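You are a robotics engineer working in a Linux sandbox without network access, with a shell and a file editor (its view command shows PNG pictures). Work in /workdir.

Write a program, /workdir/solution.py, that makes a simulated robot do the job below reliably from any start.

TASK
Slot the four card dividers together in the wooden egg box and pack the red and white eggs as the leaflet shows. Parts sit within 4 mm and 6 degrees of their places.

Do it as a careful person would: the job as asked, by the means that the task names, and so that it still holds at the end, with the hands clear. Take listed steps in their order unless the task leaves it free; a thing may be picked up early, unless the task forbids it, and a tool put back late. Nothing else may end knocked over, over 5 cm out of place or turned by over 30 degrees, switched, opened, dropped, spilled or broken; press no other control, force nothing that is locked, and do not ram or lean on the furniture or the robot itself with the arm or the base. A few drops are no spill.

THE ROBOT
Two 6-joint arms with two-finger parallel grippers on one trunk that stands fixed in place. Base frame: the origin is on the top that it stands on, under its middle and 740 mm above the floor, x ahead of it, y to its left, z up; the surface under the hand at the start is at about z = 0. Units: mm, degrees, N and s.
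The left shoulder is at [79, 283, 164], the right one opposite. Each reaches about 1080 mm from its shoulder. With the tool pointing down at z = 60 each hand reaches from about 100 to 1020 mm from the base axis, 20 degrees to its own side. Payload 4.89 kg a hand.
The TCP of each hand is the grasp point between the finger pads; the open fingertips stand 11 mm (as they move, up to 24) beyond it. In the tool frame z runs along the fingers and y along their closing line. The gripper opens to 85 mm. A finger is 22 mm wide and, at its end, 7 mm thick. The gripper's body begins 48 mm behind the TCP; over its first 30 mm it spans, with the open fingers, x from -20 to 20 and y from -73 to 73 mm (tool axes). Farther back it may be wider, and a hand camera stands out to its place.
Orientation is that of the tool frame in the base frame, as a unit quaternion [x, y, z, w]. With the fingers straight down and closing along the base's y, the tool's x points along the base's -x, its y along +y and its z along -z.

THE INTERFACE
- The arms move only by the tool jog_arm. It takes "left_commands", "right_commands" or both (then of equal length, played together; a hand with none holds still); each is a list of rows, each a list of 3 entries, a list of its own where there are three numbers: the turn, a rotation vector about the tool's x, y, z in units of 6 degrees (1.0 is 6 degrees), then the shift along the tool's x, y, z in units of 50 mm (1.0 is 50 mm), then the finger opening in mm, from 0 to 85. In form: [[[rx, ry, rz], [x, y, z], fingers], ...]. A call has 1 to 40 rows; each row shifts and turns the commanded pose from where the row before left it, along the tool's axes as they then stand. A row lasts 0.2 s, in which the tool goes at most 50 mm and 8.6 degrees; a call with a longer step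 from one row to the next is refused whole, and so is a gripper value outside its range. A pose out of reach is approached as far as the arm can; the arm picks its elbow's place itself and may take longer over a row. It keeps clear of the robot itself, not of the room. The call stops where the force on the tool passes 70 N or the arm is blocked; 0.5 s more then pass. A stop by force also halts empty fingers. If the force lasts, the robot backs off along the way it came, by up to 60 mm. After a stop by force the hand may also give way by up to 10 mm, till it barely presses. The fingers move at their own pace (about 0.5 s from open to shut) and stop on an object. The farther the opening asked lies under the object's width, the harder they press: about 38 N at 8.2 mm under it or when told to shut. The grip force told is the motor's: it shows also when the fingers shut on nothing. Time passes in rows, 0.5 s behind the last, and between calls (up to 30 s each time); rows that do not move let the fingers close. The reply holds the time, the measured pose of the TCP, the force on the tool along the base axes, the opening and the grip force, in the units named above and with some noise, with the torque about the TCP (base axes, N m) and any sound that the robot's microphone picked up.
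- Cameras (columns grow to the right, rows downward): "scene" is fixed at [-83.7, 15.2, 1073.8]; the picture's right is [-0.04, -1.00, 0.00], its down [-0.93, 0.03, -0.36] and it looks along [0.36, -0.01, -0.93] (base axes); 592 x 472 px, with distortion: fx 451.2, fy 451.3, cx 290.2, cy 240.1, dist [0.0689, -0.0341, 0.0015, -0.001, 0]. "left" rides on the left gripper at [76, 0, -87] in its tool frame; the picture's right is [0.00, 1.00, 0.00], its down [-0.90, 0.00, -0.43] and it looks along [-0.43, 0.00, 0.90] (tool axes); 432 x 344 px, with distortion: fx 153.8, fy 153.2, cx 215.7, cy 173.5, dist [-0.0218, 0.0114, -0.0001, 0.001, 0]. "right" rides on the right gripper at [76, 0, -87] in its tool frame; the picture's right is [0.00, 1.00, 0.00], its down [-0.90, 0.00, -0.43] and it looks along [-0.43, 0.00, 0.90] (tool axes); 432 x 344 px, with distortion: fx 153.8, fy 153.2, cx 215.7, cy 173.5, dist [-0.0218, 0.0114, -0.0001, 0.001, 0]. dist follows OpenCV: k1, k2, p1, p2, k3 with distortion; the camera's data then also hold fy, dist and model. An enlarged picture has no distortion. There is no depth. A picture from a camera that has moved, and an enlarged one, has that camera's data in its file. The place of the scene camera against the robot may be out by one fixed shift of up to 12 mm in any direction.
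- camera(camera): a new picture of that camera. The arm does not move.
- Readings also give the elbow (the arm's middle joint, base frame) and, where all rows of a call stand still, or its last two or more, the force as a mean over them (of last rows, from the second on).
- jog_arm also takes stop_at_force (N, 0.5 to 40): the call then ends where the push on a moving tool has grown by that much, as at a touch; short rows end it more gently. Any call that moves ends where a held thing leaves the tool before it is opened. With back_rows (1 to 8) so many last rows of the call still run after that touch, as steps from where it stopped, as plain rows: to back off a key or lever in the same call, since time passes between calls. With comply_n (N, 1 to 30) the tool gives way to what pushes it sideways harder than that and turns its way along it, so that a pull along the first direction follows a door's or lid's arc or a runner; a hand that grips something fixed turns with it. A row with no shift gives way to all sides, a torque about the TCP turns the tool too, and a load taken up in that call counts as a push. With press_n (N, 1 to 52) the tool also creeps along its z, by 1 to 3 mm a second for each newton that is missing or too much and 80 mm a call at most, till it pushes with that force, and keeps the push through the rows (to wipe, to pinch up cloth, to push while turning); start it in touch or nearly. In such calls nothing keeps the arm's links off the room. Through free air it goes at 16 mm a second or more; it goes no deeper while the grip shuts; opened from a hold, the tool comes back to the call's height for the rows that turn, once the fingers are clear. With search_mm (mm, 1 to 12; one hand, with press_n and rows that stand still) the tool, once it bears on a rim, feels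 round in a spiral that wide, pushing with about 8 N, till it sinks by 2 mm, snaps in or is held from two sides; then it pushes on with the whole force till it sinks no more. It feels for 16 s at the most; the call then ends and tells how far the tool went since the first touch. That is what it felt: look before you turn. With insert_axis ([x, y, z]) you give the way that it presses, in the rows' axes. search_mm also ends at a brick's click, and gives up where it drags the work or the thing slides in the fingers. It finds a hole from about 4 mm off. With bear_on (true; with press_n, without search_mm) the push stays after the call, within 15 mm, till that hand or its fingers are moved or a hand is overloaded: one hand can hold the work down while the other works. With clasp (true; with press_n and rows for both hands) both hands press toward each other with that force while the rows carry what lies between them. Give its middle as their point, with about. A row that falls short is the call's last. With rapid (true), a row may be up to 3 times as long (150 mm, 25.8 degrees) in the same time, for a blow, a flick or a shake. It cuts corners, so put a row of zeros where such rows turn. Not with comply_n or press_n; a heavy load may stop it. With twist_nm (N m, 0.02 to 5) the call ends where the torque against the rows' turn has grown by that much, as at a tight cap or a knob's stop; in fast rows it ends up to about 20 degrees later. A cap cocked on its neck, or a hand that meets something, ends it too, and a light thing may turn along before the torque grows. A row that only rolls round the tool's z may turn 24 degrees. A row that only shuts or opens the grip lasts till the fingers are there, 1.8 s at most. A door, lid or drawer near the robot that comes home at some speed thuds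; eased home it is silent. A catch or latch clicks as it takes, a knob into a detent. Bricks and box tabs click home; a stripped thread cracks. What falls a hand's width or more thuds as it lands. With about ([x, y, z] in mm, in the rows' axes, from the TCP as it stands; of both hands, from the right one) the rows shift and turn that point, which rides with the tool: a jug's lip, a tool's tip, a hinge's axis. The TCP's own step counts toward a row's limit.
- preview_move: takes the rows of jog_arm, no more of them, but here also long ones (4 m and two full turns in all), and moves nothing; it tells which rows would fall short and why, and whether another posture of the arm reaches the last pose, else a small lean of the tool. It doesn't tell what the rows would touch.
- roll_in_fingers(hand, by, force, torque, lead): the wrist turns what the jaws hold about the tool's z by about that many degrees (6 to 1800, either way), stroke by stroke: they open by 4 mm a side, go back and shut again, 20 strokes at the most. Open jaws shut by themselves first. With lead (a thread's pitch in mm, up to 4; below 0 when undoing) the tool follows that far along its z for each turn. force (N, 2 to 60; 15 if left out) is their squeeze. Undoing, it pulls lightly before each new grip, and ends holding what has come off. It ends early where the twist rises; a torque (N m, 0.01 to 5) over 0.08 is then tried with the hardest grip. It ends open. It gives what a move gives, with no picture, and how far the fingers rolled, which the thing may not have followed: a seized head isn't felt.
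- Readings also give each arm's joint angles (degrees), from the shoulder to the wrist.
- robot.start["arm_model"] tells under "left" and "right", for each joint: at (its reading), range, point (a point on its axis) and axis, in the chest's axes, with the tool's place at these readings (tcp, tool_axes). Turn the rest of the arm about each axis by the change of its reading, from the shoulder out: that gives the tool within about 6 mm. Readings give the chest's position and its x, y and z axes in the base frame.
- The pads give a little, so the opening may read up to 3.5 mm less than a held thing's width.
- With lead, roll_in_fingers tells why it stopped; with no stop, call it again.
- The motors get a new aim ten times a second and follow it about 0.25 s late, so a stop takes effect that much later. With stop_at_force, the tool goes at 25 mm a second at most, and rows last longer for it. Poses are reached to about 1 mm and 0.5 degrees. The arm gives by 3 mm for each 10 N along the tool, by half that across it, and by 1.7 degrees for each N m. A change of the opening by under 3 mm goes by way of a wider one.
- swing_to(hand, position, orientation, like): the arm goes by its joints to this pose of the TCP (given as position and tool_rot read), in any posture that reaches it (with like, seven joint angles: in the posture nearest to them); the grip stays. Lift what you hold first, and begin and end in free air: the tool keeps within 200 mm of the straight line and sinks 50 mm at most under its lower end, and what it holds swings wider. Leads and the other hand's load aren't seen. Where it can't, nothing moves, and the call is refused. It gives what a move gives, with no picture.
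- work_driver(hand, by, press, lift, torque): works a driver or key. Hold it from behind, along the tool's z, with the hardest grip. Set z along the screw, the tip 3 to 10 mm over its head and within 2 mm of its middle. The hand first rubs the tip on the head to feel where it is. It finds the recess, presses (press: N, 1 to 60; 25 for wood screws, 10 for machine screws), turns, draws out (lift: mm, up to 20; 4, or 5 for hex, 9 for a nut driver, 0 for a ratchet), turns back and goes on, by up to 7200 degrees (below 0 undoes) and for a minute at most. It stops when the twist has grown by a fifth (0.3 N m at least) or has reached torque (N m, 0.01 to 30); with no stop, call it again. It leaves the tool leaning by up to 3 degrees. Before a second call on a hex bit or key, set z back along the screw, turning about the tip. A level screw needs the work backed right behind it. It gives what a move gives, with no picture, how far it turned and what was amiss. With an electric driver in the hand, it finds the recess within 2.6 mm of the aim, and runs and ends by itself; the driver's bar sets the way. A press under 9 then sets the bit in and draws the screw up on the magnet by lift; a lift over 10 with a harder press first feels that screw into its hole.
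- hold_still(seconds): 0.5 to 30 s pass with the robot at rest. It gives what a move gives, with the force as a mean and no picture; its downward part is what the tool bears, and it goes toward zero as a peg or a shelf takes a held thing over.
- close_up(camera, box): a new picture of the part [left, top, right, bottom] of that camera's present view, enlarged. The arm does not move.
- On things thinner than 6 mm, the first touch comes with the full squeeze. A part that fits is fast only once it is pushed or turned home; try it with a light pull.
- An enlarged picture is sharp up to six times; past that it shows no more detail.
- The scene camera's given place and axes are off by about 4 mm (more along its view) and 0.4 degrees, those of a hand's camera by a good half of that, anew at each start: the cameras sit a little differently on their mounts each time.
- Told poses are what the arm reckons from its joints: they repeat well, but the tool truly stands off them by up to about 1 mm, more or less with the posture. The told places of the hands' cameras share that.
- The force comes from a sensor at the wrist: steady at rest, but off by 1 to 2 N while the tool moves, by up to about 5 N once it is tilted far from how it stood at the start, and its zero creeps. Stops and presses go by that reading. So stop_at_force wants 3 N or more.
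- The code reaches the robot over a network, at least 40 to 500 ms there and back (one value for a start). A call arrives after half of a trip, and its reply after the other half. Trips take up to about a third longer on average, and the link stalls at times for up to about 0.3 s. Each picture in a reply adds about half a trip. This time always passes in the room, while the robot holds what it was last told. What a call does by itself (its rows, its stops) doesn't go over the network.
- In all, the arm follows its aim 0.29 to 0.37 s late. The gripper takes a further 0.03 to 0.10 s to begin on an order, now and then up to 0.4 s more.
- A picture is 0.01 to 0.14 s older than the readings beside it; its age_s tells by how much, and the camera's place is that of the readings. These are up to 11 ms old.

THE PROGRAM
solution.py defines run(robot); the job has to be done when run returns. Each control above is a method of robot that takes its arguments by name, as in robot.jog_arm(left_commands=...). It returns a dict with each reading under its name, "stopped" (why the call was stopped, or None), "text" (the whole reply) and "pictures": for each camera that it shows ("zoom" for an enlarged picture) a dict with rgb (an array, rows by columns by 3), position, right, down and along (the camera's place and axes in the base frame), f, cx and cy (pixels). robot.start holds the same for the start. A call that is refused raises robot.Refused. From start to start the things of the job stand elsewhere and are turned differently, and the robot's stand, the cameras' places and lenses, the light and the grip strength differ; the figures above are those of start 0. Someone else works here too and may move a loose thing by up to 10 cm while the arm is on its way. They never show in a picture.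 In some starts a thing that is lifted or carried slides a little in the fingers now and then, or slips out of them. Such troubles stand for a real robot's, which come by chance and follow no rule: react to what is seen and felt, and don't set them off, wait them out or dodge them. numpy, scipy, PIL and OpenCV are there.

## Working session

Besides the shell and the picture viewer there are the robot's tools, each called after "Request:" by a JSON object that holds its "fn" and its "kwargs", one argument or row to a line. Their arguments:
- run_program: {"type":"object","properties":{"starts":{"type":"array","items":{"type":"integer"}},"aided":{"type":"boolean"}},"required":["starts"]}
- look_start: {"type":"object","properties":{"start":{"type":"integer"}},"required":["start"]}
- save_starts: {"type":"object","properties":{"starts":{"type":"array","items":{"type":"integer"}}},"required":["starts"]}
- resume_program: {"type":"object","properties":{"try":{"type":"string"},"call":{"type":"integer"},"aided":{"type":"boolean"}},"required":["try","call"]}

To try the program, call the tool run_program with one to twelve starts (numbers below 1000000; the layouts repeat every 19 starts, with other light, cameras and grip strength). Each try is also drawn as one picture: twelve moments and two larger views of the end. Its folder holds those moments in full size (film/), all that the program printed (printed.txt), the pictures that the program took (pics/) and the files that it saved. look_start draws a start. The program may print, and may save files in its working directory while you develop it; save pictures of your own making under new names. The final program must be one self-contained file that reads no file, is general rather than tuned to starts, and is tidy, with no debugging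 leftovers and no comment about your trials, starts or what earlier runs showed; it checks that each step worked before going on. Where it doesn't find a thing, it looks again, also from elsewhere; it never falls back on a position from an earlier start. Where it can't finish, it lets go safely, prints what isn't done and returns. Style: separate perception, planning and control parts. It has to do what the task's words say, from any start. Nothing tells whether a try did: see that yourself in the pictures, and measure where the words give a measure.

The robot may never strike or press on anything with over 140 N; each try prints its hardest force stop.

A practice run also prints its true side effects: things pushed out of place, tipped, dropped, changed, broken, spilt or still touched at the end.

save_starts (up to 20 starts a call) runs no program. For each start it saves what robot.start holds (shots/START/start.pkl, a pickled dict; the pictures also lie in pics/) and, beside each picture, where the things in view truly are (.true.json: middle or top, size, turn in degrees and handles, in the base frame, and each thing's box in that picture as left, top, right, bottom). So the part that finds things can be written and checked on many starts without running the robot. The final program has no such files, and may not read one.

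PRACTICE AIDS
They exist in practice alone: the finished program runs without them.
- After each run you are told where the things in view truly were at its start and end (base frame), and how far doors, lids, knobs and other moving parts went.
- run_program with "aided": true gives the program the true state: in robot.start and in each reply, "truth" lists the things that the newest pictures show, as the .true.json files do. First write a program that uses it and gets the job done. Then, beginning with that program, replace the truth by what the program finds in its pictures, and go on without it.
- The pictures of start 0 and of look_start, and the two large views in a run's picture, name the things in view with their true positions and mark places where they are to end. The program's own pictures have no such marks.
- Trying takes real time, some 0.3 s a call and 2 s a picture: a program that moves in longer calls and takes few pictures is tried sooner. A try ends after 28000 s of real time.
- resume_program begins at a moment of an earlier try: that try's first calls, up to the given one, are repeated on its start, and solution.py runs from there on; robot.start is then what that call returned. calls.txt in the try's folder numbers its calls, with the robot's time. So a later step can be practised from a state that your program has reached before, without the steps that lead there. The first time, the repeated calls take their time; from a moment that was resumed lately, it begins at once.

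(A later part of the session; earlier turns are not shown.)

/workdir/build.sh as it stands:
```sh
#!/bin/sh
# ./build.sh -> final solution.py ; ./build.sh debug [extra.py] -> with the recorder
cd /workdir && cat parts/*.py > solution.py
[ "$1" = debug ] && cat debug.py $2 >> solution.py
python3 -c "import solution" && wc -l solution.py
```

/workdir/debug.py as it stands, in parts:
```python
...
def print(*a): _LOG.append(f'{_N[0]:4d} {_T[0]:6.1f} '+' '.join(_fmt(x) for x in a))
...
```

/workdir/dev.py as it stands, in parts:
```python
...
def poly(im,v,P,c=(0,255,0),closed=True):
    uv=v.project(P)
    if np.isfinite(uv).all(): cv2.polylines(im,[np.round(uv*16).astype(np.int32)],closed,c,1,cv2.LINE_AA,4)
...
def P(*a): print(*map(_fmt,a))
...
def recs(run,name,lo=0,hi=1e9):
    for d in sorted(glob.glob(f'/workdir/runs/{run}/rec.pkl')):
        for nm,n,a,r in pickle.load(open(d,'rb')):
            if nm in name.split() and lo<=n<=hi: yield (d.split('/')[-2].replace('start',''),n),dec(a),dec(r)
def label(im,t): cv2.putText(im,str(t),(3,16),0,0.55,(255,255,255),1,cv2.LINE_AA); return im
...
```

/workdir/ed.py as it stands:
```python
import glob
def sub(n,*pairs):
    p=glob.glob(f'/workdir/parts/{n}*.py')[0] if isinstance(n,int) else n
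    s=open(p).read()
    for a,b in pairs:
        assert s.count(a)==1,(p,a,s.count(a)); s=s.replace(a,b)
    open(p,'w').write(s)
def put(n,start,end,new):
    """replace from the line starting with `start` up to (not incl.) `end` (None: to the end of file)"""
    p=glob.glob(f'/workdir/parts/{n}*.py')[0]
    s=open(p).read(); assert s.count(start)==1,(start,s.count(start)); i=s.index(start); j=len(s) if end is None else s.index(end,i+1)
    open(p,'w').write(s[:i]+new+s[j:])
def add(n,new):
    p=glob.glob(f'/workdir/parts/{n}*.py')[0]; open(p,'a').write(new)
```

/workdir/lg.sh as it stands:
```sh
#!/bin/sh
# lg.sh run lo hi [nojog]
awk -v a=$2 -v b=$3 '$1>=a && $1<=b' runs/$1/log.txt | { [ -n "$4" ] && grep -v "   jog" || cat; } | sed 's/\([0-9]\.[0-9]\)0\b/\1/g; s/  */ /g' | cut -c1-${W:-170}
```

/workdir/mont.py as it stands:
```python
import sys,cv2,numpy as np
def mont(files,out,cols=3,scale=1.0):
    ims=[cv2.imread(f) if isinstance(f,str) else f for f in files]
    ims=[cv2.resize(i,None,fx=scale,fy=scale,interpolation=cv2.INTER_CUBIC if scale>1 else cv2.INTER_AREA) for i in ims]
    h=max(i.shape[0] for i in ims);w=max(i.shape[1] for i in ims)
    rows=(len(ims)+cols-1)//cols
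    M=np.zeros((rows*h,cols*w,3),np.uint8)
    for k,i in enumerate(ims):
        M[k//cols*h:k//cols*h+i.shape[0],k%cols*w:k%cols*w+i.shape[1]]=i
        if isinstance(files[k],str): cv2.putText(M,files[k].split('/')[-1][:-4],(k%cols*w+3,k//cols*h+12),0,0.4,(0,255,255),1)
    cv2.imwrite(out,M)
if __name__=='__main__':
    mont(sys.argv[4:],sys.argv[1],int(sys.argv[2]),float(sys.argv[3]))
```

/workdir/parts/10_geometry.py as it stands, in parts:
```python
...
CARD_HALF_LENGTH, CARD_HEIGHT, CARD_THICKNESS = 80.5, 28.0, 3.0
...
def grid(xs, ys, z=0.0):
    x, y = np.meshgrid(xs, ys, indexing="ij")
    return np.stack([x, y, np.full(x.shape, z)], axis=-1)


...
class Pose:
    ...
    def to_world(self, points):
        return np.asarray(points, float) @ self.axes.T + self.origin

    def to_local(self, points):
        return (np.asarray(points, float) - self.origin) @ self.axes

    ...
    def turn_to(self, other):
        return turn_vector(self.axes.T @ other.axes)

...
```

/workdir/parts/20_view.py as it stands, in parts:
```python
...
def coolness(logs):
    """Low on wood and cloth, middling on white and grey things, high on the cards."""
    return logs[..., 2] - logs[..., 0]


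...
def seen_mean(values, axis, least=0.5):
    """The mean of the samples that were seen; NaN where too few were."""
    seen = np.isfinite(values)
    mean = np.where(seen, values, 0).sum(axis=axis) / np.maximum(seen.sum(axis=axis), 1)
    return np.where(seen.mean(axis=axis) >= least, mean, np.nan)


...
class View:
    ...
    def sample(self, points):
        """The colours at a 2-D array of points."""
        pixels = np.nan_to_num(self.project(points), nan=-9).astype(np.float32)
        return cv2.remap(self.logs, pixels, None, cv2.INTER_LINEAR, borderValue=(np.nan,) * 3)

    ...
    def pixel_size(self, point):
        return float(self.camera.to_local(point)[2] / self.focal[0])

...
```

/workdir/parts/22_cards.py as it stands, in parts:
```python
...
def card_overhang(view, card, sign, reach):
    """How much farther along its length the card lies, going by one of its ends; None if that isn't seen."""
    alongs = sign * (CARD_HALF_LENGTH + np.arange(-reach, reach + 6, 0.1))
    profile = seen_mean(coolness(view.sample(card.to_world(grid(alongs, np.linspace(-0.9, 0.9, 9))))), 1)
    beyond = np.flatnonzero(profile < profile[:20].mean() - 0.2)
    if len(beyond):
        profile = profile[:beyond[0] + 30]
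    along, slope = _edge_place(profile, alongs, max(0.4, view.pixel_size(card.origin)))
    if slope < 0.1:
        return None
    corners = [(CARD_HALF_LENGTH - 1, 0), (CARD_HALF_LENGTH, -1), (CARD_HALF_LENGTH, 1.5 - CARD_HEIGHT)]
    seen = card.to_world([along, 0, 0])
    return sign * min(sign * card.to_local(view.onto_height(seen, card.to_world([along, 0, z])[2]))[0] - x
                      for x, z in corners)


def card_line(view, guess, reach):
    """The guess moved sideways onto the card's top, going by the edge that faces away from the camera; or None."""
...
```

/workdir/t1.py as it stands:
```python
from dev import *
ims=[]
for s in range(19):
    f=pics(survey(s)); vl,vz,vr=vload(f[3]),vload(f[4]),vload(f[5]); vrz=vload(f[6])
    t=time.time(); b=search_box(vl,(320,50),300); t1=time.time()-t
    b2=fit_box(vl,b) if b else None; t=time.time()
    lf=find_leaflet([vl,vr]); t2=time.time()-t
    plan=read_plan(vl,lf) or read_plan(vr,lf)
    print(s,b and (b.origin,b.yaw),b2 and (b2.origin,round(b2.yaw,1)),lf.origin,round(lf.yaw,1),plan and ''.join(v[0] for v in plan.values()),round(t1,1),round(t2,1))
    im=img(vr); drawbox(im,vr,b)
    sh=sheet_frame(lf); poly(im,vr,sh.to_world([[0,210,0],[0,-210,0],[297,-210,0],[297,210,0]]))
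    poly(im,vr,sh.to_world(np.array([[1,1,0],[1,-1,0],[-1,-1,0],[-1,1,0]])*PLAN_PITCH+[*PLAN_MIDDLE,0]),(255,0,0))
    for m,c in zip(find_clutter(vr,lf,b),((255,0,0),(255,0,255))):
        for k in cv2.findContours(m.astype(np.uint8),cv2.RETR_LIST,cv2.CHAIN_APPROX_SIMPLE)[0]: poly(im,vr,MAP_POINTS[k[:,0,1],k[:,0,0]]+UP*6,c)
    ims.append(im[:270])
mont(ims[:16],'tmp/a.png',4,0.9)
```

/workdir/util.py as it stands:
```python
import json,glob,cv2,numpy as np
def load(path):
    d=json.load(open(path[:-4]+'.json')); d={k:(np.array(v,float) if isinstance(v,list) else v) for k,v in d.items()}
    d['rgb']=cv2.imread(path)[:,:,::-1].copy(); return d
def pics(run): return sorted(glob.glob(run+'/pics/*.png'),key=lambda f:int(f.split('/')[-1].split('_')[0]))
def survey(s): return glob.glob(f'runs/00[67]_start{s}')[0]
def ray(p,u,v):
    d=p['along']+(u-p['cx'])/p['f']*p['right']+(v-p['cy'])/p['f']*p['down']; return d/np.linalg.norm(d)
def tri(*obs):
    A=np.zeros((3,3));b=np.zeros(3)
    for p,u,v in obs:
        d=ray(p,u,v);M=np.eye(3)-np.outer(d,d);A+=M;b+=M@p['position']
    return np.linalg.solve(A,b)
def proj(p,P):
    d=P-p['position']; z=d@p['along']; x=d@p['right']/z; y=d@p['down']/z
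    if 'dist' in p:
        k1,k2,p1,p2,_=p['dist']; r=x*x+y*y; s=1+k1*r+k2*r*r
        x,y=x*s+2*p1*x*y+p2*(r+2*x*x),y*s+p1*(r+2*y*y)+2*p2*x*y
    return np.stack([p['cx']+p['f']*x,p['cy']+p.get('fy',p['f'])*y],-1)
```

```bash
cd /workdir && cat > tmp/chk.py <<'EOF'
from dev import *
for name in ('fit_card','held_card'):
    out=[]
    for key,a,r in recs('012_*',name):
        try: n=globals()[name](*a)
        except Exception as e: print(key,'EXC',e); continue
        if name=='held_card':
            n=n.pose; r=None if r is None else r.pose
            if r is None: r=a[1].pose; print(key,'old None')
        if n is None or r is None:
            if (n is None)!=(r is None): P(key,name,r,n)
            continue
        d=r.to_local(n.origin); out.append([*d,np.linalg.norm(r.turn_to(n))])
        if abs(d[0])>1 or abs(d[1])>1: P(key,name,d)
    out=np.array(out); print(name,len(out),np.round(out.mean(0),2).tolist(),np.round(np.abs(out).max(0),2).tolist())
EOF
PYTHONPATH=. timeout 550 python3 tmp/chk.py
```

```text
Traceback (most recent call last):
  File "/workdir/tmp/chk.py", line 1, in <module>
    from dev import *
  File "/workdir/dev.py", line 2, in <module>
    for f in sorted(glob.glob('/workdir/parts/*.py')): exec(compile(open(f).read(),f,'exec'))
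                                                       ~~~~^^^^^^^^^^^^^^^^^^^^^^^^^^^^^^^^^^
  File "/workdir/parts/10_geometry.py", line 9, in <module>
    import cv2
ModuleNotFoundError: No module named 'cv2'
```

```bash
cd /workdir && echo $PYTHONPATH; cp tmp/chk.py t1.py; timeout 550 python3 t1.py
```

```text
(012_2, 101) fit_card <[231.6 325.9  36. ] y85.5> None
fit_card 98 [0.0, -0.0, 0.0, 0.0] [0.26, 0.04, 0.0, 0.06]
(012_0, 131) held_card [17.9  0.6 -0. ]
(012_0, 135) held_card [17.9  0.6 -0. ]
(012_10, 109) held_card [10.6 -0.1 -0. ]
held_card 62 [0.75, -0.04, 0.0, 0.56] [17.94, 0.94, 0.0, 1.06]
```

```bash
cd /workdir && cat > t1.py <<'EOF'
from dev import *
ims=[]
for run,name,n in (('012_start2','fit_card',101),('012_start0','held_card',131),('012_start10','held_card',109)):
    for key,a,r in recs(run,name,n,n):
        v=a[0]; new=globals()[name](*a); P(key,a[1],r,new)
        im=v.raw.copy()
        for c,col in ((r,(0,0,255)),(new,(0,255,0))):
            if c is None: continue
            p=c if name=='fit_card' else v.tool@c.pose
            poly(im,v,p.to_world([[-80.5,-1.5,0],[80.5,-1.5,0],[80.5,1.5,0],[-80.5,1.5,0]]),col)
        if name=='fit_card':
            card=card_line(v,a[1],7.0); sign=np.sign(card.to_local(v.camera.origin)[0]); reach=14
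            alongs = sign * (CARD_HALF_LENGTH + np.arange(-reach, reach + 6, 0.1))
            profile = seen_mean(coolness(v.sample(card.to_world(grid(alongs, np.linspace(-0.9, 0.9, 9))))), 1)
            print(np.round(profile[::10],2).tolist())
        ims.append(label(im,key))
cv2.imwrite('tmp/a.png',np.hstack([cv2.resize(i,(600,478)) for i in ims]))
EOF
timeout 550 python3 t1.py; ./lg.sh 012_start0 125 140; ./lg.sh 012_start10 105 115
```

```text
(012_2, 101) <[231.4 326.   36. ] y85.5> <[231.6 325.9  36. ] y85.5> None
[0.18, 0.18, 0.19, 0.19, 0.18, 0.18, 0.17, 0.17, 0.17, 0.17, 0.18, 0.18, 0.18, 0.12, 0.11, 0.05, -0.0, -0.01, -0.0, -0.02, -0.03, -0.03, -0.08, -0.32, -0.58, -0.59, -0.63, -0.63, -0.63, -0.66, -0.66, nan, nan, nan]
(012_0, 131) card<[-4.5 -0.3 17.4] y-179.7 l30>U card<[-5.  -0.3 17.7] y-179.7 l30>U card<[-20.6   0.2  26.6] y179.3 l30>U
(012_10, 109) card<[-4.  -0.1 15.4] y-179.9 l20>U card<[-2.9 -0.1 15. ] y-179.9 l20>U card<[-12.8  -0.2  18.6] y-179.1 l20>U
 125 155.1 jog l 5 (226.7, 324.6, 63.2) F (-0.2, 0.1, -0.1) M (0.03, -0.03, 0.01) 2.8 32.5 
 125 155.1 # slot_card left
 127 158.4 jog r 11 (450.4, -469.7, 430.0) F (-0.4, 0.0, -1.0) M (0.0, -0.05, 0.0) 85.2 0.1 
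 129 162.5 jog l 15 (288.0, 64.4, 104.4) F (0.0, 0.2, 0.1) M (-0.01, 0.01, 0.03) 2.8 32.5 
 130 162.5 fit_box => <[315.9 72.4 -0. ] y-98.3>
 131 162.5 held_card card<[-4.5 -0.3 17.4] y-179.7 l30>U => card<[-5. -0.3 17.7] y-179.7 l30>U
 132 164.2 jog l 2 (288.2, 63.1, 100.9) F (0.3, 0.2, 0.1) M (0.0, 0.07, 0.05) 2.8 32.8 
 133 167.2 jog l 12 5.0 (288.2, 63.4, 80.9) F (0.3, 0.8, 0.4) M (0.0, 0.06, 0.04) 2.8 32.5 STOP
 133 167.2 short 26.15
 134 169.2 jog l 6 (288.1, 63.1, 104.9) F (0.3, -0.1, -0.4) M (0.07, 0.06, 0.05) 2.8 32.8 
 135 169.2 held_card card<[-5. -0.3 17.7] y-179.7 l30>U => card<[-5. -0.3 17.7] y-179.7 l30>U
 136 170.6 jog l 2 (288.1, 64.3, 100.7) F (0.2, 0.3, -0.2) M (-0.02, 0.04, 0.04) 2.8 33.6 
 137 173.7 jog l 12 5.0 (287.8, 64.4, 77.6) F (-0.3, 0.5, 0.5) M (-0.02, 0.02, -0.02) 2.8 32.6 
 138 177.0 jog l 12 9.0 (287.7, 63.9, 54.8) F (0.1, 0.1, 1.1) M (-0.08, 0.04, -0.02) 2.8 33.2 STOP
 138 177.0 short 0.05
 139 178.2 jog l 1 (287.7, 63.9, 54.8) F (0.1, 0.0, -0.1) M (0.04, 0.03, 0.03) 16.0 0.1 
 140 180.1 jog l 6 (287.8, 63.9, 94.7) F (-0.1, 0.3, -0.5) M (0.03, 0.01, 0.0) 16.0 0.0 
 140 180.1 # check_seat left <[ 0. -26. 42.] y0.0>
 105 112.2 jog l 5 (181.6, 216.9, 63.6) F (-0.2, -0.3, -0.6) M (0.06, -0.03, -0.05) 2.8 29.0 
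 105 112.2 # slot_card left
 107 115.7 jog l 13 (181.4, 2.5, 105.7) F (0.0, -0.3, 0.7) M (0.03, 0.03, -0.03) 2.8 28.5 
 108 115.7 fit_box => <[209.2 -4.1 0.1] y-121.9>
 109 115.7 held_card card<[-4. -0.1 15.4] y-179.9 l20>U => card<[-2.9 -0.1 15. ] y-179.9 l20>U
 110 117.0 jog l 2 (182.8, 3.2, 101.2) F (0.0, -0.7, 0.2) M (0.09, 0.01, -0.03) 2.8 28.5 
 111 120.0 jog l 12 5.0 (183.1, 3.0, 79.0) F (0.7, -0.1, 0.5) M (-0.04, 0.03, 0.0) 2.8 28.5 
 112 123.1 jog l 12 9.0 (182.7, 1.9, 54.7) F (0.5, 1.5, 5.9) M (0.05, 0.09, -0.01) 2.8 28.9 
 112 123.1 short -0.52
 113 124.6 jog l 1 (182.6, 1.9, 54.7) F (0.2, -0.3, 0.3) M (0.04, 0.02, -0.02) 16.0 0.1 
 114 126.5 jog l 6 (182.3, 2.4, 92.8) F (0.4, -0.2, -0.8) M (0.09, 0.01, -0.01) 16.0 0.1 
 114 126.5 # check_seat left <[ 0. -26. 42.] y0.0>
```

View /workdir/tmp/a.png

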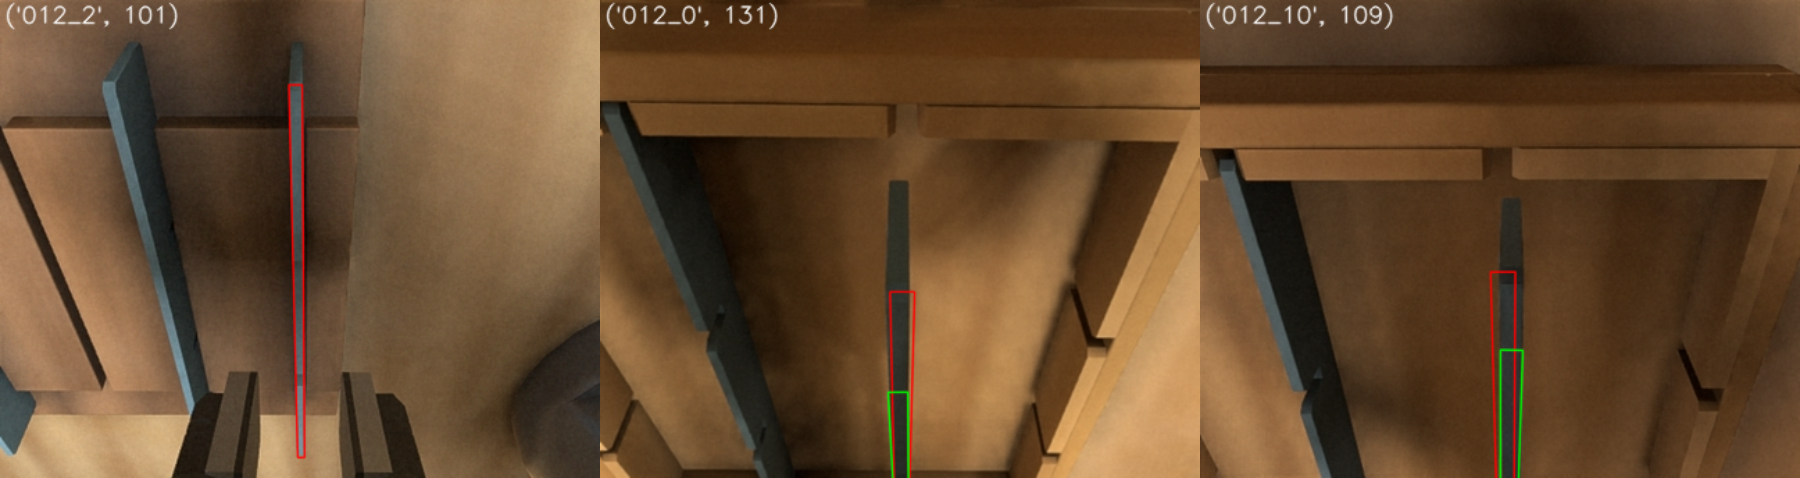

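```bash
cd /workdir && cat > t1.py <<'EOF'
from dev import *
import matplotlib; matplotlib.use('Agg')
EOF
python3 t1.py 2>&1 | tail -1
cat > t1.py <<'EOF'
from dev import *
from scipy.signal import find_peaks
old=card_overhang
rows=[]
def card_overhang(view,card,sign,reach):
    alongs = sign * (CARD_HALF_LENGTH + np.arange(-reach, reach + 6, 0.1))
    profile = seen_mean(coolness(view.sample(card.to_world(grid(alongs, np.linspace(-0.9, 0.9, 9))))), 1)
    blur=max(0.4, view.pixel_size(card.origin))
    slope = np.nan_to_num(-ndimage.gaussian_filter1d(profile, blur / 0.1, order=1)) / 0.1
    pk=find_peaks(slope,height=0.06)[0]
    rows.append((cur,[(round(abs(alongs[p])-80.5,1),round(float(slope[p]),2)) for p in pk]))
    return old(view,card,sign,reach)
import dev; dev.card_overhang=card_overhang
for name in ('fit_card','held_card'):
    for key,a,r in recs('01[23]_*',name):
        cur=(name,key); getattr(dev,name)(*a)
m=[max([s for _,s in p] or [0]) for c,p in rows]; print(np.sort(m)[:12].tolist(),len(rows))
for c,p in rows:
    if len(p)>1 and sorted(s for _,s in p)[-2]>0.3*max(s for _,s in p): print(c,[(float(a),b) for a,b in p])
EOF
timeout 550 python3 t1.py
```

```text
ModuleNotFoundError: No module named 'matplotlib'
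[0.18, 0.23, 0.25, 0.25, 0.27, 0.28, 0.28, 0.28, 0.29, 0.3, 0.31, 0.32] 215
('fit_card', ('012_0', 166)) [(0.5, 0.1), (3.0, 0.27)]
('fit_card', ('012_13', 102)) [(0.2, 0.09), (8.5, 0.32), (16.7, 0.15)]
('fit_card', ('012_13', 146)) [(0.3, 0.1), (3.7, 0.25), (11.7, 0.09)]
('fit_card', ('012_5', 107)) [(-0.4, 0.37), (6.6, 0.2)]
('fit_card', ('012_7', 98)) [(0.3, 0.08), (7.4, 0.29), (15.7, 0.13)]
('fit_card', ('012_9', 99)) [(1.0, 0.15), (3.9, 0.23)]
('fit_card', ('013_1', 442)) [(7.6, 0.1), (9.8, 0.28)]
('fit_card', ('013_4', 229)) [(0.7, 0.11), (3.5, 0.25)]
('fit_card', ('013_6', 276)) [(2.1, 0.15), (5.0, 0.18)]
('fit_card', ('013_8', 416)) [(0.9, 0.09), (3.3, 0.28)]
('held_card', ('012_0', 131)) [(0.6, 0.14), (8.0, 0.06), (12.5, 0.33), (16.6, 0.17)]
('held_card', ('012_0', 135)) [(1.2, 0.14), (6.1, 0.06), (9.5, 0.07), (13.0, 0.32), (16.8, 0.18)]
('held_card', ('012_0', 175)) [(-0.1, 0.25), (2.1, 0.58)]
('held_card', ('012_13', 155)) [(-0.4, 0.21), (2.6, 0.46), (10.2, 0.18)]
('held_card', ('012_7', 83)) [(-0.9, 0.77), (6.4, 0.27)]
('held_card', ('012_7', 87)) [(-0.0, 0.76), (7.4, 0.28)]
('held_card', ('012_9', 128)) [(-0.1, 0.89), (5.5, 0.33)]
('held_card', ('013_1', 495)) [(0.1, 0.76), (15.6, 0.32)]
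('held_card', ('013_1', 499)) [(-9.6, 0.1), (-7.8, 0.11), (9.4, 0.32)]
('held_card', ('013_1', 503)) [(-11.7, 0.2), (-10.4, 0.26), (5.0, 0.35)]
('held_card', ('013_1', 507)) [(-13.5, 0.21), (-12.5, 0.12), (2.9, 0.36)]
```

```bash
cd /workdir && python3 - <<'EOF'
from ed import *
sub(22,("np.flatnonzero(profile < profile[:20].mean() - 0.2)","np.flatnonzero(profile < 0.35 * profile[:20].mean() + 0.65 * np.fmin.reduce(profile))"))
EOF
sed "s/'012_\*'/'01[23]_*'/" tmp/chk.py > t1.py; timeout 550 python3 t1.py; ./lg.sh 013_start1 493 508 n
```

```text
fit_card 131 [0.0, -0.0, 0.0, 0.0] [0.01, 0.04, 0.0, 0.06]
(013_1, 495) held_card [15.5  0.5  0. ]
(013_1, 499) held_card [17.1  0.6  0. ]
(013_1, 503) held_card [15.6  0.4  0. ]
(013_1, 507) held_card [16.3  0.6  0. ]
held_card 84 [0.75, 0.02, 0.0, 0.54] [17.1, 0.94, 0.0, 1.16]
 494 539.7 fit_box => <[253.3 39.7 0.9] y-90.0>
 495 539.7 held_card card<[-0.4 -0.5 10.6] y179.6>D c[-0.5 -0.5 24.6] pitch-0 top180 => card<[15.2 -0.6 10.6] y179.6>D c[15.2 -0.6 24.6] pitch-0 top180
 497 543.5 short 33.21
 499 545.3 held_card card<[15.2 -0.6 10.6] y179.6>D c[15.2 -0.6 24.6] pitch-0 top180 => card<[24.6 -0.7 10.7] y179.6>D c[24.6 -0.7 24.7] pitch-0 top180
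 501 548.8 short 33.41
 503 550.6 held_card card<[24.6 -0.7 10.7] y179.6>D c[24.6 -0.7 24.7] pitch-0 top180 => card<[30. -0.7 10.7] y179.6>D c[29.9 -0.7 24.7] pitch-0 top180
 505 554.6 short 29.31
 507 556.6 held_card card<[30. -0.7 10.7] y179.6>D c[29.9 -0.7 24.7] pitch-0 top180 => card<[33. -0.7 10.7] y179.6>D c[33. -0.8 24.7] pitch-0 top180
```

```bash
cd /workdir && ./build.sh debug
```

```text
2558 solution.py
```

Request:
{"fn": "run_program", "kwargs": {
  "starts": [20,23,25,30,35,37,22,26,27,28,32,33]
}}

```text
start 20: the program ran to its end; ended at 784 s after 484 calls; force stops 0; side effects: none; picture: runs/014_start20/film.png
truly, at the start (base frame, mm): wooden egg box middle [252.0, 40.0, 21.0], turned -90.0 degrees; card divider middle [187.0, 287.0, 22.0], turned -75.0 degrees; card divider middle [227.0, 297.0, 22.0], turned -75.0 degrees; card divider middle [268.0, 308.0, 22.0], turned -75.0 degrees; card divider middle [309.0, 319.0, 22.0], turned -75.0 degrees; red salted egg middle [422.0, 24.0, 29.0], turned -2.0 degrees; red salted egg middle [106.0, -142.0, 29.0], turned -134.0 degrees; red salted egg middle [413.0, -132.0, 29.0], turned -127.0 degrees; red salted egg middle [449.0, -243.0, 29.0], turned 93.0 degrees; white boiled egg middle [103.0, -214.0, 29.0], turned 8.0 degrees; white boiled egg middle [118.0, 11.0, 29.0], turned -31.0 degrees; white boiled egg middle [431.0, -204.0, 21.0], turned -89.0 degrees; white boiled egg middle [338.0, -84.0, 29.0], turned -93.0 degrees; egg leaflet middle [567.0, 67.0, 133.0], turned -89.0 degrees; pulp egg tray middle [262.0, -205.0, 8.0], turned -90.0 degrees; yellow t-shirt middle [293.0, -487.0, 32.0], its own corners (two of the hem, then the upper outer ends) [[297.0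, -566.0, 1.0], [289.0, -494.0, 1.0], [391.0, -438.0, 1.0], [216.0, -542.0, 1.0]], the middle of its top edge [315.0, -403.0, 5.0], 21% lying open
truly, at the end (base frame, mm): wooden egg box middle [252.0, 40.0, 21.0], turned -90.0 degrees; card divider middle [227.0, 40.0, 28.0], turned -90.0 degrees; card divider middle [252.0, 14.0, 28.0], turned -180.0 degrees; card divider middle [279.0, 40.0, 28.0], turned -90.0 degrees; card divider middle [253.0, 66.0, 28.0], turned -180.0 degrees; red salted egg middle [201.0, 92.0, 43.0], turned 76.0 degrees; red salted egg middle [304.0, -12.0, 43.0], turned 98.0 degrees; red salted egg middle [201.0, -11.0, 43.0], turned 18.0 degrees; red salted egg middle [304.0, 92.0, 43.0], turned -173.0 degrees; red salted egg middle [253.0, 41.0, 43.0], turned 134.0 degrees; white boiled egg middle [200.0, 40.0, 43.0], turned 48.0 degrees; white boiled egg middle [306.0, 39.0, 43.0], turned -62.0 degrees; white boiled egg middle [252.0, -12.0, 43.0], turned 31.0 degrees; white boiled egg middle [254.0, 91.0, 43.0], turned -24.0 degrees; yellow t-shirt middle [293.0, -487.0, 32.0], its own corners (two of the hem, then the upper outer ends) [[297.0, -566.0, 1.0], [289.0, -494.0, 1.0], [391.0, -438.0, 1.0], [216.0, -542.0, 1.0]], the middle of its top edge [315.0, -403.0, 5.0], 21% lying open
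 180  263.2 Looking again: the left hand has lost what it held.
 182  264.6 !! (stopped in row 1 (left hand): the held thing left the tool; the commanded pose is now the measured one)
 484  783.7 The dividers are slotted and the eggs packed. cpu 57 wall 1674

start 23: the program ran to its end; ended at 587 s after 373 calls; force stops 0; side effects: none; picture: runs/014_start23/film.png
truly, at the start (base frame, mm): wooden egg box middle [355.0, 93.0, 21.0], turned -111.0 degrees; card divider middle [233.0, 338.0, 22.0], turned -91.0 degrees; card divider middle [275.0, 337.0, 22.0], turned -91.0 degrees; card divider middle [317.0, 336.0, 22.0], turned -91.0 degrees; card divider middle [359.0, 336.0, 22.0], turned -91.0 degrees; red salted egg middle [143.0, 127.0, 29.0], turned 68.0 degrees; red salted egg middle [119.0, 38.0, 29.0], turned -118.0 degrees; red salted egg middle [136.0, -289.0, 29.0], turned 112.0 degrees; red salted egg middle [113.0, -94.0, 29.0], turned -116.0 degrees; red salted egg middle [451.0, -107.0, 29.0], turned -134.0 degrees; white boiled egg middle [144.0, -176.0, 29.0], turned 138.0 degrees; white boiled egg middle [280.0, -290.0, 29.0], turned -52.0 degrees; white boiled egg middle [344.0, -111.0, 33.0], turned -111.0 degrees; white boiled egg middle [460.0, -259.0, 29.0], turned -17.0 degrees; egg leaflet middle [612.0, 18.0, 133.0], turned -86.0 degrees; pulp egg tray middle [312.0, -155.0, 8.0], turned -90.0 degrees
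truly, at the end (base frame, mm): 
 304  478.3 Looking again: the fingers closed on nothing.
 373  586.9 The dividers are slotted and the eggs packed. cpu 41 wall 964

start 25: the program ran to its end; ended at 695 s after 440 calls; force stops 0; side effects: none; picture: runs/014_start25/film.png
truly, at the start (base frame, mm): wooden egg box middle [333.0, 68.0, 21.0], turned 172.0 degrees; card divider middle [189.0, 275.0, 22.0], turned -90.0 degrees; card divider middle [231.0, 275.0, 22.0], turned -90.0 degrees; card divider middle [273.0, 275.0, 22.0], turned -90.0 degrees; card divider middle [315.0, 275.0, 22.0], turned -90.0 degrees; red salted egg middle [59.0, -200.0, 20.0], turned -162.0 degrees; red salted egg middle [218.0, -389.0, 21.0], turned 128.0 degrees; red salted egg middle [72.0, -127.0, 29.0], turned -114.0 degrees; red salted egg middle [102.0, -23.0, 29.0], turned 16.0 degrees; red salted egg middle [302.0, -73.0, 29.0], turned -103.0 degrees; white boiled egg middle [308.0, -356.0, 29.0], turned 170.0 degrees; white boiled egg middle [115.0, -246.0, 20.0], turned -5.0 degrees; white boiled egg middle [435.0, -225.0, 29.0], turned -17.0 degrees; white boiled egg middle [417.0, -106.0, 29.0], turned -41.0 degrees; egg leaflet middle [569.0, 36.0, 133.0], turned -90.0 degrees; yellow t-shirt middle [293.0, -487.0, 32.0], its own corners (two of the hem, then the upper outer ends) [[297.0, -566.0, 1.0], [289.0, -494.0, 1.0], [391.0, -438.0, 1.0], [216.0, -542.0, 1.0]], the middle of its top edge [315.0, -403.0, 5.0], 21% lying open
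truly, at the end (base frame, mm): wooden egg box middle [333.0, 68.0, 21.0], turned 172.0 degrees; card divider middle [329.0, 42.0, 28.0], turned 172.0 degrees; card divider middle [359.0, 65.0, 28.0], turned -97.0 degrees; card divider middle [336.0, 94.0, 28.0], turned 172.0 degrees; card divider middle [307.0, 72.0, 28.0], turned -98.0 degrees; red salted egg middle [290.0, 125.0, 43.0], turned 80.0 degrees; red salted egg middle [276.0, 25.0, 43.0], turned 0.0 degrees; red salted egg middle [377.0, 12.0, 43.0], turned -180.0 degrees; red salted egg middle [334.0, 67.0, 43.0], turned -34.0 degrees; red salted egg middle [392.0, 112.0, 43.0], turned -137.0 degrees; white boiled egg middle [386.0, 61.0, 43.0], turned 145.0 degrees; white boiled egg middle [327.0, 17.0, 43.0], turned -78.0 degrees; white boiled egg middle [283.0, 74.0, 43.0], turned 59.0 degrees; white boiled egg middle [340.0, 120.0, 43.0], turned -105.0 degrees; yellow t-shirt middle [292.0, -487.0, 31.0], its own corners (two of the hem, then the upper outer ends) [[297.0, -566.0, 1.0], [289.0, -494.0, 1.0], [391.0, -438.0, 1.0], [216.0, -542.0, 1.0]], the middle of its top edge [315.0, -403.0, 5.0], 21% lying open
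 288  446.1 !! (stopped in row 5 (right hand): the held thing left the tool; the commanded pose is now the measured one)
 288  446.1 Looking again: the right hand has lost what it held.
 440  695.3 The dividers are slotted and the eggs packed. cpu 52 wall 1247

start 30: the program ran to its end; ended at 840 s after 486 calls; force stops 0; side effects: none; picture: runs/014_start30/film.png
truly, at the start (base frame, mm): wooden egg box middle [301.0, 102.0, 21.0], turned -87.0 degrees; card divider middle [241.0, 340.0, 22.0], turned -97.0 degrees; card divider middle [282.0, 335.0, 22.0], turned -97.0 degrees; card divider middle [324.0, 330.0, 22.0], turned -97.0 degrees; card divider middle [366.0, 324.0, 22.0], turned -97.0 degrees; red salted egg middle [154.0, -152.0, 29.0], turned 112.0 degrees; red salted egg middle [248.0, -137.0, 33.0], turned 91.0 degrees; red salted egg middle [463.0, -70.0, 20.0], turned 98.0 degrees; red salted egg middle [123.0, -13.0, 29.0], turned 14.0 degrees; white boiled egg middle [184.0, -278.0, 29.0], turned -4.0 degrees; white boiled egg middle [313.0, -287.0, 29.0], turned -76.0 degrees; white boiled egg middle [387.0, -300.0, 29.0], turned 174.0 degrees; white boiled egg middle [526.0, -263.0, 29.0], turned -111.0 degrees; egg leaflet middle [598.0, 36.0, 133.0], turned -92.0 degrees; pulp egg tray middle [318.0, -135.0, 8.0], turned -89.0 degrees; divider block middle [303.0, 332.0, 8.0], turned -97.0 degrees
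truly, at the end (base frame, mm): wooden egg box middle [301.0, 102.0, 21.0], turned -87.0 degrees; card divider middle [275.0, 101.0, 28.0], turned -87.0 degrees; card divider middle [303.0, 76.0, 28.0], turned -177.0 degrees; card divider middle [327.0, 104.0, 28.0], turned -87.0 degrees; card divider middle [300.0, 129.0, 28.0], turned -177.0 degrees; red salted egg middle [350.0, 156.0, 43.0], turned 160.0 degrees; red salted egg middle [249.0, 150.0, 43.0], turned 153.0 degrees; red salted egg middle [251.0, 48.0, 43.0], turned 151.0 degrees; red salted egg middle [355.0, 53.0, 43.0], turned 180.0 degrees; red salted egg middle [301.0, 101.0, 43.0], turned -93.0 degrees; white boiled egg middle [353.0, 106.0, 43.0], turned 78.0 degrees; white boiled egg middle [304.0, 51.0, 43.0], turned 86.0 degrees; white boiled egg middle [300.0, 152.0, 43.0], turned -54.0 degrees; white boiled egg middle [249.0, 98.0, 43.0], turned 22.0 degrees; yellow t-shirt middle [343.0, -437.0, 32.0], its own corners (two of the hem, then the upper outer ends) [[347.0, -516.0, 1.0], [339.0, -444.0, 1.0], [441.0, -388.0, 1.0], [266.0, -492.0, 1.0]], the middle of its top edge [367.0, -353.0, 5.0], 21% lying open; divider block middle [302.0, 332.0, 8.0], turned -97.0 degrees
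 306  506.9 !! (stopped in row 8 (right hand): the held thing left the tool; the commanded pose is now the measured one)
 306  506.9 Looking again: the right hand has lost what it held.
 321  531.6 !! (stopped in row 19 (right hand): the held thing left the tool; the commanded pose is now the measured one)
 321  531.6 Looking again: the right arm was held up on its way.
 323  534.3 Looking again: the right hand has lost what it held.
 432  753.1 Looking again: the egg didn't stay where it was put.
 486  840.0 The dividers are slotted and the eggs packed. cpu 72 wall 1475

start 35: the program ran to its end; ended at 636 s after 381 calls; force stops 0; side effects: egg is still touched; picture: runs/014_start35/film.png
truly, at the start (base frame, mm): wooden egg box middle [281.0, 28.0, 21.0], turned -90.0 degrees; card divider middle [187.0, 275.0, 22.0], turned -90.0 degrees; card divider middle [229.0, 275.0, 22.0], turned -90.0 degrees; card divider middle [271.0, 275.0, 22.0], turned -90.0 degrees; card divider middle [313.0, 275.0, 22.0], turned -90.0 degrees; red salted egg middle [401.0, -194.0, 29.0], turned 66.0 degrees; red salted egg middle [401.0, -300.0, 29.0], turned 114.0 degrees; red salted egg middle [226.0, -387.0, 29.0], turned -124.0 degrees; red salted egg middle [126.0, -134.0, 29.0], turned 151.0 degrees; red salted egg middle [418.0, -1.0, 29.0], turned 67.0 degrees; white boiled egg middle [89.0, 16.0, 29.0], turned -141.0 degrees; white boiled egg middle [330.0, -134.0, 33.0], turned -92.0 degrees; white boiled egg middle [332.0, -275.0, 33.0], turned 90.0 degrees; egg leaflet middle [566.0, 64.0, 133.0], turned -88.0 degrees; divider block middle [250.0, 275.0, 8.0], turned -90.0 degrees
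truly, at the end (base frame, mm): wooden egg box middle [281.0, 28.0, 21.0], turned -90.0 degrees; card divider middle [255.0, 28.0, 28.0], turned -89.0 degrees; card divider middle [282.0, 2.0, 28.0], turned -179.0 degrees; card divider middle [307.0, 28.0, 28.0], turned -89.0 degrees; card divider middle [281.0, 54.0, 28.0], turned -179.0 degrees; red salted egg middle [228.0, -23.0, 43.0], turned 38.0 degrees; red salted egg middle [279.0, 25.0, 43.0], turned -158.0 degrees; red salted egg middle [333.0, -22.0, 43.0], turned -30.0 degrees; red salted egg middle [331.0, 78.0, 43.0], turned 43.0 degrees; red salted egg middle [231.0, 78.0, 43.0], turned 160.0 degrees; white boiled egg middle [82.0, -278.0, 29.0], turned 69.0 degrees; white boiled egg middle [88.0, 17.0, 44.0], turned -141.0 degrees; white boiled egg middle [229.0, 26.0, 43.0], turned -10.0 degrees; white boiled egg middle [280.0, 78.0, 43.0], turned -170.0 degrees; pulp egg tray middle [261.0, -206.0, 8.0], turned -90.0 degrees; divider block middle [248.0, 275.0, 8.0], turned -90.0 degrees
 198  309.6 !! (stopped in row 9 (right hand): the held thing left the tool; the commanded pose is now the measured one)
 198  309.6 Looking again: the right arm was held up on its way.
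 200  312.6 Looking again: the right hand has lost what it held.
 355  597.4 Looking again: the right hand has no clear way.
 363  609.5 Looking again: the right hand has no clear way.
 371  621.4 Looking again: the right hand has no clear way.
 381  636.3 Not done: 0 dividers and 2 eggs are not in their places. cpu 41 wall 1084

start 37: the program ran to its end; ended at 463 s after 326 calls; force stops 0; side effects: egg is still touched; picture: runs/014_start37/film.png
truly, at the start (base frame, mm): wooden egg box middle [315.0, 16.0, 21.0], turned -89.0 degrees; card divider middle [239.0, 225.0, 22.0], turned -90.0 degrees; card divider middle [281.0, 225.0, 22.0], turned -90.0 degrees; card divider middle [323.0, 225.0, 22.0], turned -90.0 degrees; card divider middle [365.0, 225.0, 22.0], turned -90.0 degrees; red salted egg middle [152.0, 40.0, 29.0], turned 155.0 degrees; red salted egg middle [357.0, -224.0, 33.0], turned 95.0 degrees; red salted egg middle [124.0, -129.0, 29.0], turned 157.0 degrees; white boiled egg middle [447.0, -254.0, 29.0], turned 30.0 degrees; white boiled egg middle [430.0, -138.0, 29.0], turned -75.0 degrees; white boiled egg middle [352.0, -150.0, 33.0], turned -142.0 degrees; white boiled egg middle [147.0, -211.0, 20.0], turned -86.0 degrees; egg leaflet middle [620.0, -47.0, 133.0], turned -91.0 degrees; divider block middle [302.0, 225.0, 8.0], turned -90.0 degrees; yellow t-shirt middle [343.0, -537.0, 32.0], its own corners (two of the hem, then the upper outer ends) [[348.0, -616.0, 1.0], [339.0, -544.0, 1.0], [441.0, -487.0, 1.0], [266.0, -592.0, 1.0]], the middle of its top edge [365.0, -453.0, 5.0], 21% lying open; pulp egg tray middle [312.0, -255.0, 8.0], turned -90.0 degrees
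truly, at the end (base frame, mm): wooden egg box middle [316.0, 17.0, 21.0], turned -89.0 degrees; card divider middle [290.0, 17.0, 28.0], turned -89.0 degrees; card divider middle [317.0, -9.0, 28.0], turned -178.0 degrees; card divider middle [342.0, 18.0, 28.0], turned -89.0 degrees; card divider middle [315.0, 43.0, 28.0], turned -179.0 degrees; red salted egg middle [369.0, -33.0, 43.0], turned 55.0 degrees; red salted egg middle [264.0, 67.0, 43.0], turned -81.0 degrees; red salted egg middle [145.0, -301.0, 29.0], turned -145.0 degrees; red salted egg middle [219.0, -424.0, 44.0], turned -77.0 degrees; red salted egg middle [365.0, 69.0, 43.0], turned 62.0 degrees; white boiled egg middle [447.0, -254.0, 29.0], turned 30.0 degrees; white boiled egg middle [430.0, -138.0, 29.0], turned -75.0 degrees; white boiled egg middle [352.0, -150.0, 33.0], turned -142.0 degrees; white boiled egg middle [147.0, -211.0, 20.0], turned -86.0 degrees; yellow t-shirt middle [343.0, -537.0, 32.0], its own corners (two of the hem, then the upper outer ends) [[348.0, -616.0, 1.0], [339.0, -544.0, 1.0], [441.0, -487.0, 1.0], [266.0, -592.0, 1.0]], the middle of its top edge [365.0, -453.0, 5.0], 21% lying open; pulp egg tray middle [312.0, -255.0, 8.0], turned -90.0 degrees
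 118  138.9 Looking again: the card doesn't enter its grooves.
 292  417.4 Looking again: the right hand has no clear way.
 300  428.2 Looking again: the right hand has no clear way.
 308  438.9 Looking again: the right hand has no clear way.
 316  449.6 Looking again: the right hand has no clear way.
 326  463.2 Not done: 0 dividers and 6 eggs are not in their places. cpu 29 wall 839

start 22: the program ran to its end; ended at 576 s after 366 calls; force stops 0; side effects: none; picture: runs/014_start22/film.png
truly, at the start (base frame, mm): 
truly, at the end (base frame, mm): wooden egg box middle [339.0, 12.0, 21.0], turned -3.0 degrees; card divider middle [338.0, -13.0, 28.0], turned 177.0 degrees; card divider middle [313.0, 15.0, 28.0], turned -93.0 degrees; card divider middle [340.0, 39.0, 28.0], turned 177.0 degrees; card divider middle [365.0, 12.0, 28.0], turned -93.0 degrees; red salted egg middle [338.0, 13.0, 43.0], turned -166.0 degrees; red salted egg middle [291.0, 66.0, 43.0], turned 43.0 degrees; red salted egg middle [283.0, -35.0, 43.0], turned -63.0 degrees; red salted egg middle [392.0, 60.0, 43.0], turned -59.0 degrees; red salted egg middle [387.0, -42.0, 43.0], turned -161.0 degrees; white boiled egg middle [390.0, 10.0, 43.0], turned -32.0 degrees; white boiled egg middle [288.0, 14.0, 43.0], turned 59.0 degrees; white boiled egg middle [340.0, 62.0, 43.0], turned -15.0 degrees; white boiled egg middle [337.0, -39.0, 43.0], turned 155.0 degrees; yellow t-shirt middle [343.0, -537.0, 32.0], its own corners (two of the hem, then the upper outer ends) [[348.0, -616.0, 1.0], [339.0, -544.0, 1.0], [441.0, -487.0, 1.0], [266.0, -592.0, 1.0]], the middle of its top edge [365.0, -453.0, 5.0], 21% lying open
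 366  576.0 The dividers are slotted and the eggs packed. cpu 37 wall 1054

start 26: the program ran to its end; ended at 623 s after 372 calls; force stops 0; side effects: none; picture: runs/014_start26/film.png
truly, at the start (base frame, mm): 
truly, at the end (base frame, mm): 
 372  622.8 The dividers are slotted and the eggs packed. cpu 38 wall 1010

start 27: the program ran to its end; ended at 715 s after 402 calls; force stops 0; side effects: none; picture: runs/014_start27/film.png
truly, at the start (base frame, mm): 
truly, at the end (base frame, mm): wooden egg box middle [286.0, 122.0, 21.0], turned 174.0 degrees; card divider middle [283.0, 96.0, 28.0], turned 174.0 degrees; card divider middle [312.0, 118.0, 28.0], turned -96.0 degrees; card divider middle [289.0, 147.0, 28.0], turned 174.0 degrees; card divider middle [260.0, 125.0, 28.0], turned -96.0 degrees; red salted egg middle [241.0, 178.0, 43.0], turned 13.0 degrees; red salted egg middle [331.0, 65.0, 43.0], turned 32.0 degrees; red salted egg middle [286.0, 122.0, 43.0], turned 116.0 degrees; red salted egg middle [231.0, 77.0, 43.0], turned 159.0 degrees; red salted egg middle [342.0, 166.0, 43.0], turned -4.0 degrees; white boiled egg middle [237.0, 125.0, 43.0], turned 88.0 degrees; white boiled egg middle [281.0, 71.0, 43.0], turned -109.0 degrees; white boiled egg middle [291.0, 173.0, 43.0], turned -120.0 degrees; white boiled egg middle [340.0, 116.0, 43.0], turned 17.0 degrees; yellow t-shirt middle [343.0, -437.0, 32.0], its own corners (two of the hem, then the upper outer ends) [[348.0, -516.0, 1.0], [339.0, -444.0, 1.0], [441.0, -387.0, 1.0], [266.0, -492.0, 1.0]], the middle of its top edge [365.0, -353.0, 5.0], 21% lying open
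 402  714.3 The dividers are slotted and the eggs packed. cpu 42 wall 1126

start 28: the program ran to its end; ended at 550 s after 377 calls; force stops 0; side effects: none; picture: runs/014_start28/film.png
truly, at the start (base frame, mm): 
truly, at the end (base frame, mm): wooden egg box middle [285.0, 80.0, 21.0], turned -92.0 degrees; card divider middle [259.0, 80.0, 28.0], turned -91.0 degrees; card divider middle [284.0, 54.0, 28.0], turned 178.0 degrees; card divider middle [311.0, 79.0, 28.0], turned -91.0 degrees; card divider middle [286.0, 105.0, 28.0], turned 178.0 degrees; red salted egg middle [335.0, 26.0, 43.0], turned -72.0 degrees; red salted egg middle [235.0, 132.0, 43.0], turned 115.0 degrees; red salted egg middle [285.0, 79.0, 43.0], turned -15.0 degrees; red salted egg middle [337.0, 130.0, 43.0], turned -27.0 degrees; red salted egg middle [232.0, 29.0, 43.0], turned -151.0 degrees; white boiled egg middle [337.0, 77.0, 43.0], turned 42.0 degrees; white boiled egg middle [283.0, 27.0, 43.0], turned -146.0 degrees; white boiled egg middle [233.0, 82.0, 43.0], turned 28.0 degrees; white boiled egg middle [286.0, 131.0, 43.0], turned -137.0 degrees; yellow t-shirt middle [343.0, -437.0, 32.0], its own corners (two of the hem, then the upper outer ends) [[347.0, -516.0, 1.0], [339.0, -444.0, 1.0], [441.0, -388.0, 1.0], [266.0, -492.0, 1.0]], the middle of its top edge [365.0, -353.0, 5.0], 21% lying open; egg leaflet middle [610.0, 162.0, 133.0], turned -88.0 degrees
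 377  550.3 The dividers are slotted and the eggs packed. cpu 43 wall 931

start 32: the program ran to its end; ended at 626 s after 434 calls; force stops 0; side effects: none; picture: runs/014_start32/film.png
truly, at the start (base frame, mm): 
truly, at the end (base frame, mm): wooden egg box middle [302.0, 90.0, 21.0], turned -90.0 degrees; card divider middle [276.0, 90.0, 28.0], turned -90.0 degrees; card divider middle [302.0, 64.0, 28.0], turned -180.0 degrees; card divider middle [328.0, 91.0, 28.0], turned -90.0 degrees; card divider middle [302.0, 116.0, 28.0], turned -180.0 degrees; red salted egg middle [303.0, 89.0, 43.0], turned -156.0 degrees; red salted egg middle [354.0, 141.0, 43.0], turned 150.0 degrees; red salted egg middle [352.0, 40.0, 43.0], turned -98.0 degrees; red salted egg middle [251.0, 141.0, 43.0], turned -94.0 degrees; red salted egg middle [251.0, 38.0, 43.0], turned -104.0 degrees; white boiled egg middle [302.0, 38.0, 43.0], turned 165.0 degrees; white boiled egg middle [301.0, 142.0, 43.0], turned 80.0 degrees; white boiled egg middle [353.0, 89.0, 43.0], turned 20.0 degrees; white boiled egg middle [249.0, 89.0, 43.0], turned 167.0 degrees; yellow t-shirt middle [342.0, -437.0, 31.0], its own corners (two of the hem, then the upper outer ends) [[348.0, -516.0, 1.0], [339.0, -444.0, 1.0], [441.0, -387.0, 1.0], [266.0, -492.0, 1.0]], the middle of its top edge [367.0, -353.0, 5.0], 21% lying open
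 192  247.7 !! (stopped in row 5 (right hand): the held thing left the tool; the commanded pose is now the measured one)
 192  247.7 Looking again: the right hand has lost what it held.
 308  434.5 !! (stopped in row 15 (right hand): the held thing left the tool; the commanded pose is now the measured one)
 308  434.5 Looking again: the right arm was held up on its way.
 310  437.1 Looking again: the right hand has lost what it held.
 434  625.6 The dividers are slotted and the eggs packed. cpu 48 wall 1125

start 33: the program ran to its end; ended at 656 s after 420 calls; force stops 0; side effects: none; picture: runs/014_start33/film.png
truly, at the start (base frame, mm): 
truly, at the end (base frame, mm): wooden egg box middle [290.0, 20.0, 21.0], turned -87.0 degrees; card divider middle [264.0, 18.0, 28.0], turned -87.0 degrees; card divider middle [292.0, -6.0, 28.0], turned -177.0 degrees; card divider middle [316.0, 21.0, 28.0], turned -87.0 degrees; card divider middle [288.0, 46.0, 28.0], turned -177.0 degrees; red salted egg middle [242.0, -35.0, 43.0], turned -167.0 degrees; red salted egg middle [338.0, 75.0, 43.0], turned 156.0 degrees; red salted egg middle [289.0, 21.0, 43.0], turned -97.0 degrees; red salted egg middle [341.0, -27.0, 43.0], turned -82.0 degrees; red salted egg middle [236.0, 69.0, 43.0], turned 120.0 degrees; white boiled egg middle [323.0, -428.0, 21.0], turned -15.0 degrees; white boiled egg middle [125.0, -124.0, 29.0], turned 138.0 degrees; white boiled egg middle [287.0, 72.0, 43.0], turned -138.0 degrees; white boiled egg middle [239.0, 19.0, 43.0], turned 97.0 degrees; yellow t-shirt middle [343.0, -537.0, 32.0], its own corners (two of the hem, then the upper outer ends) [[348.0, -616.0, 1.0], [339.0, -544.0, 1.0], [441.0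, -487.0, 1.0], [266.0, -592.0, 1.0]], the middle of its top edge [365.0, -453.0, 5.0], 21% lying open
  25   35.6 Looking again: the box didn't stay put while it was measured.
 290  435.8 !! (stopped in row 5 (right hand): the held thing left the tool; the commanded pose is now the measured one)
 290  435.8 Looking again: the right arm was held up on its way.
 292  440.2 Looking again: the right hand has lost what it held.
 309  458.4 Looking again: an egg isn't where it was.
 418  648.4 Looking again: the egg didn't stay where it was put.
 420  656.0 Not done: 0 dividers and 2 eggs are not in their places. cpu 50 wall 1077
```

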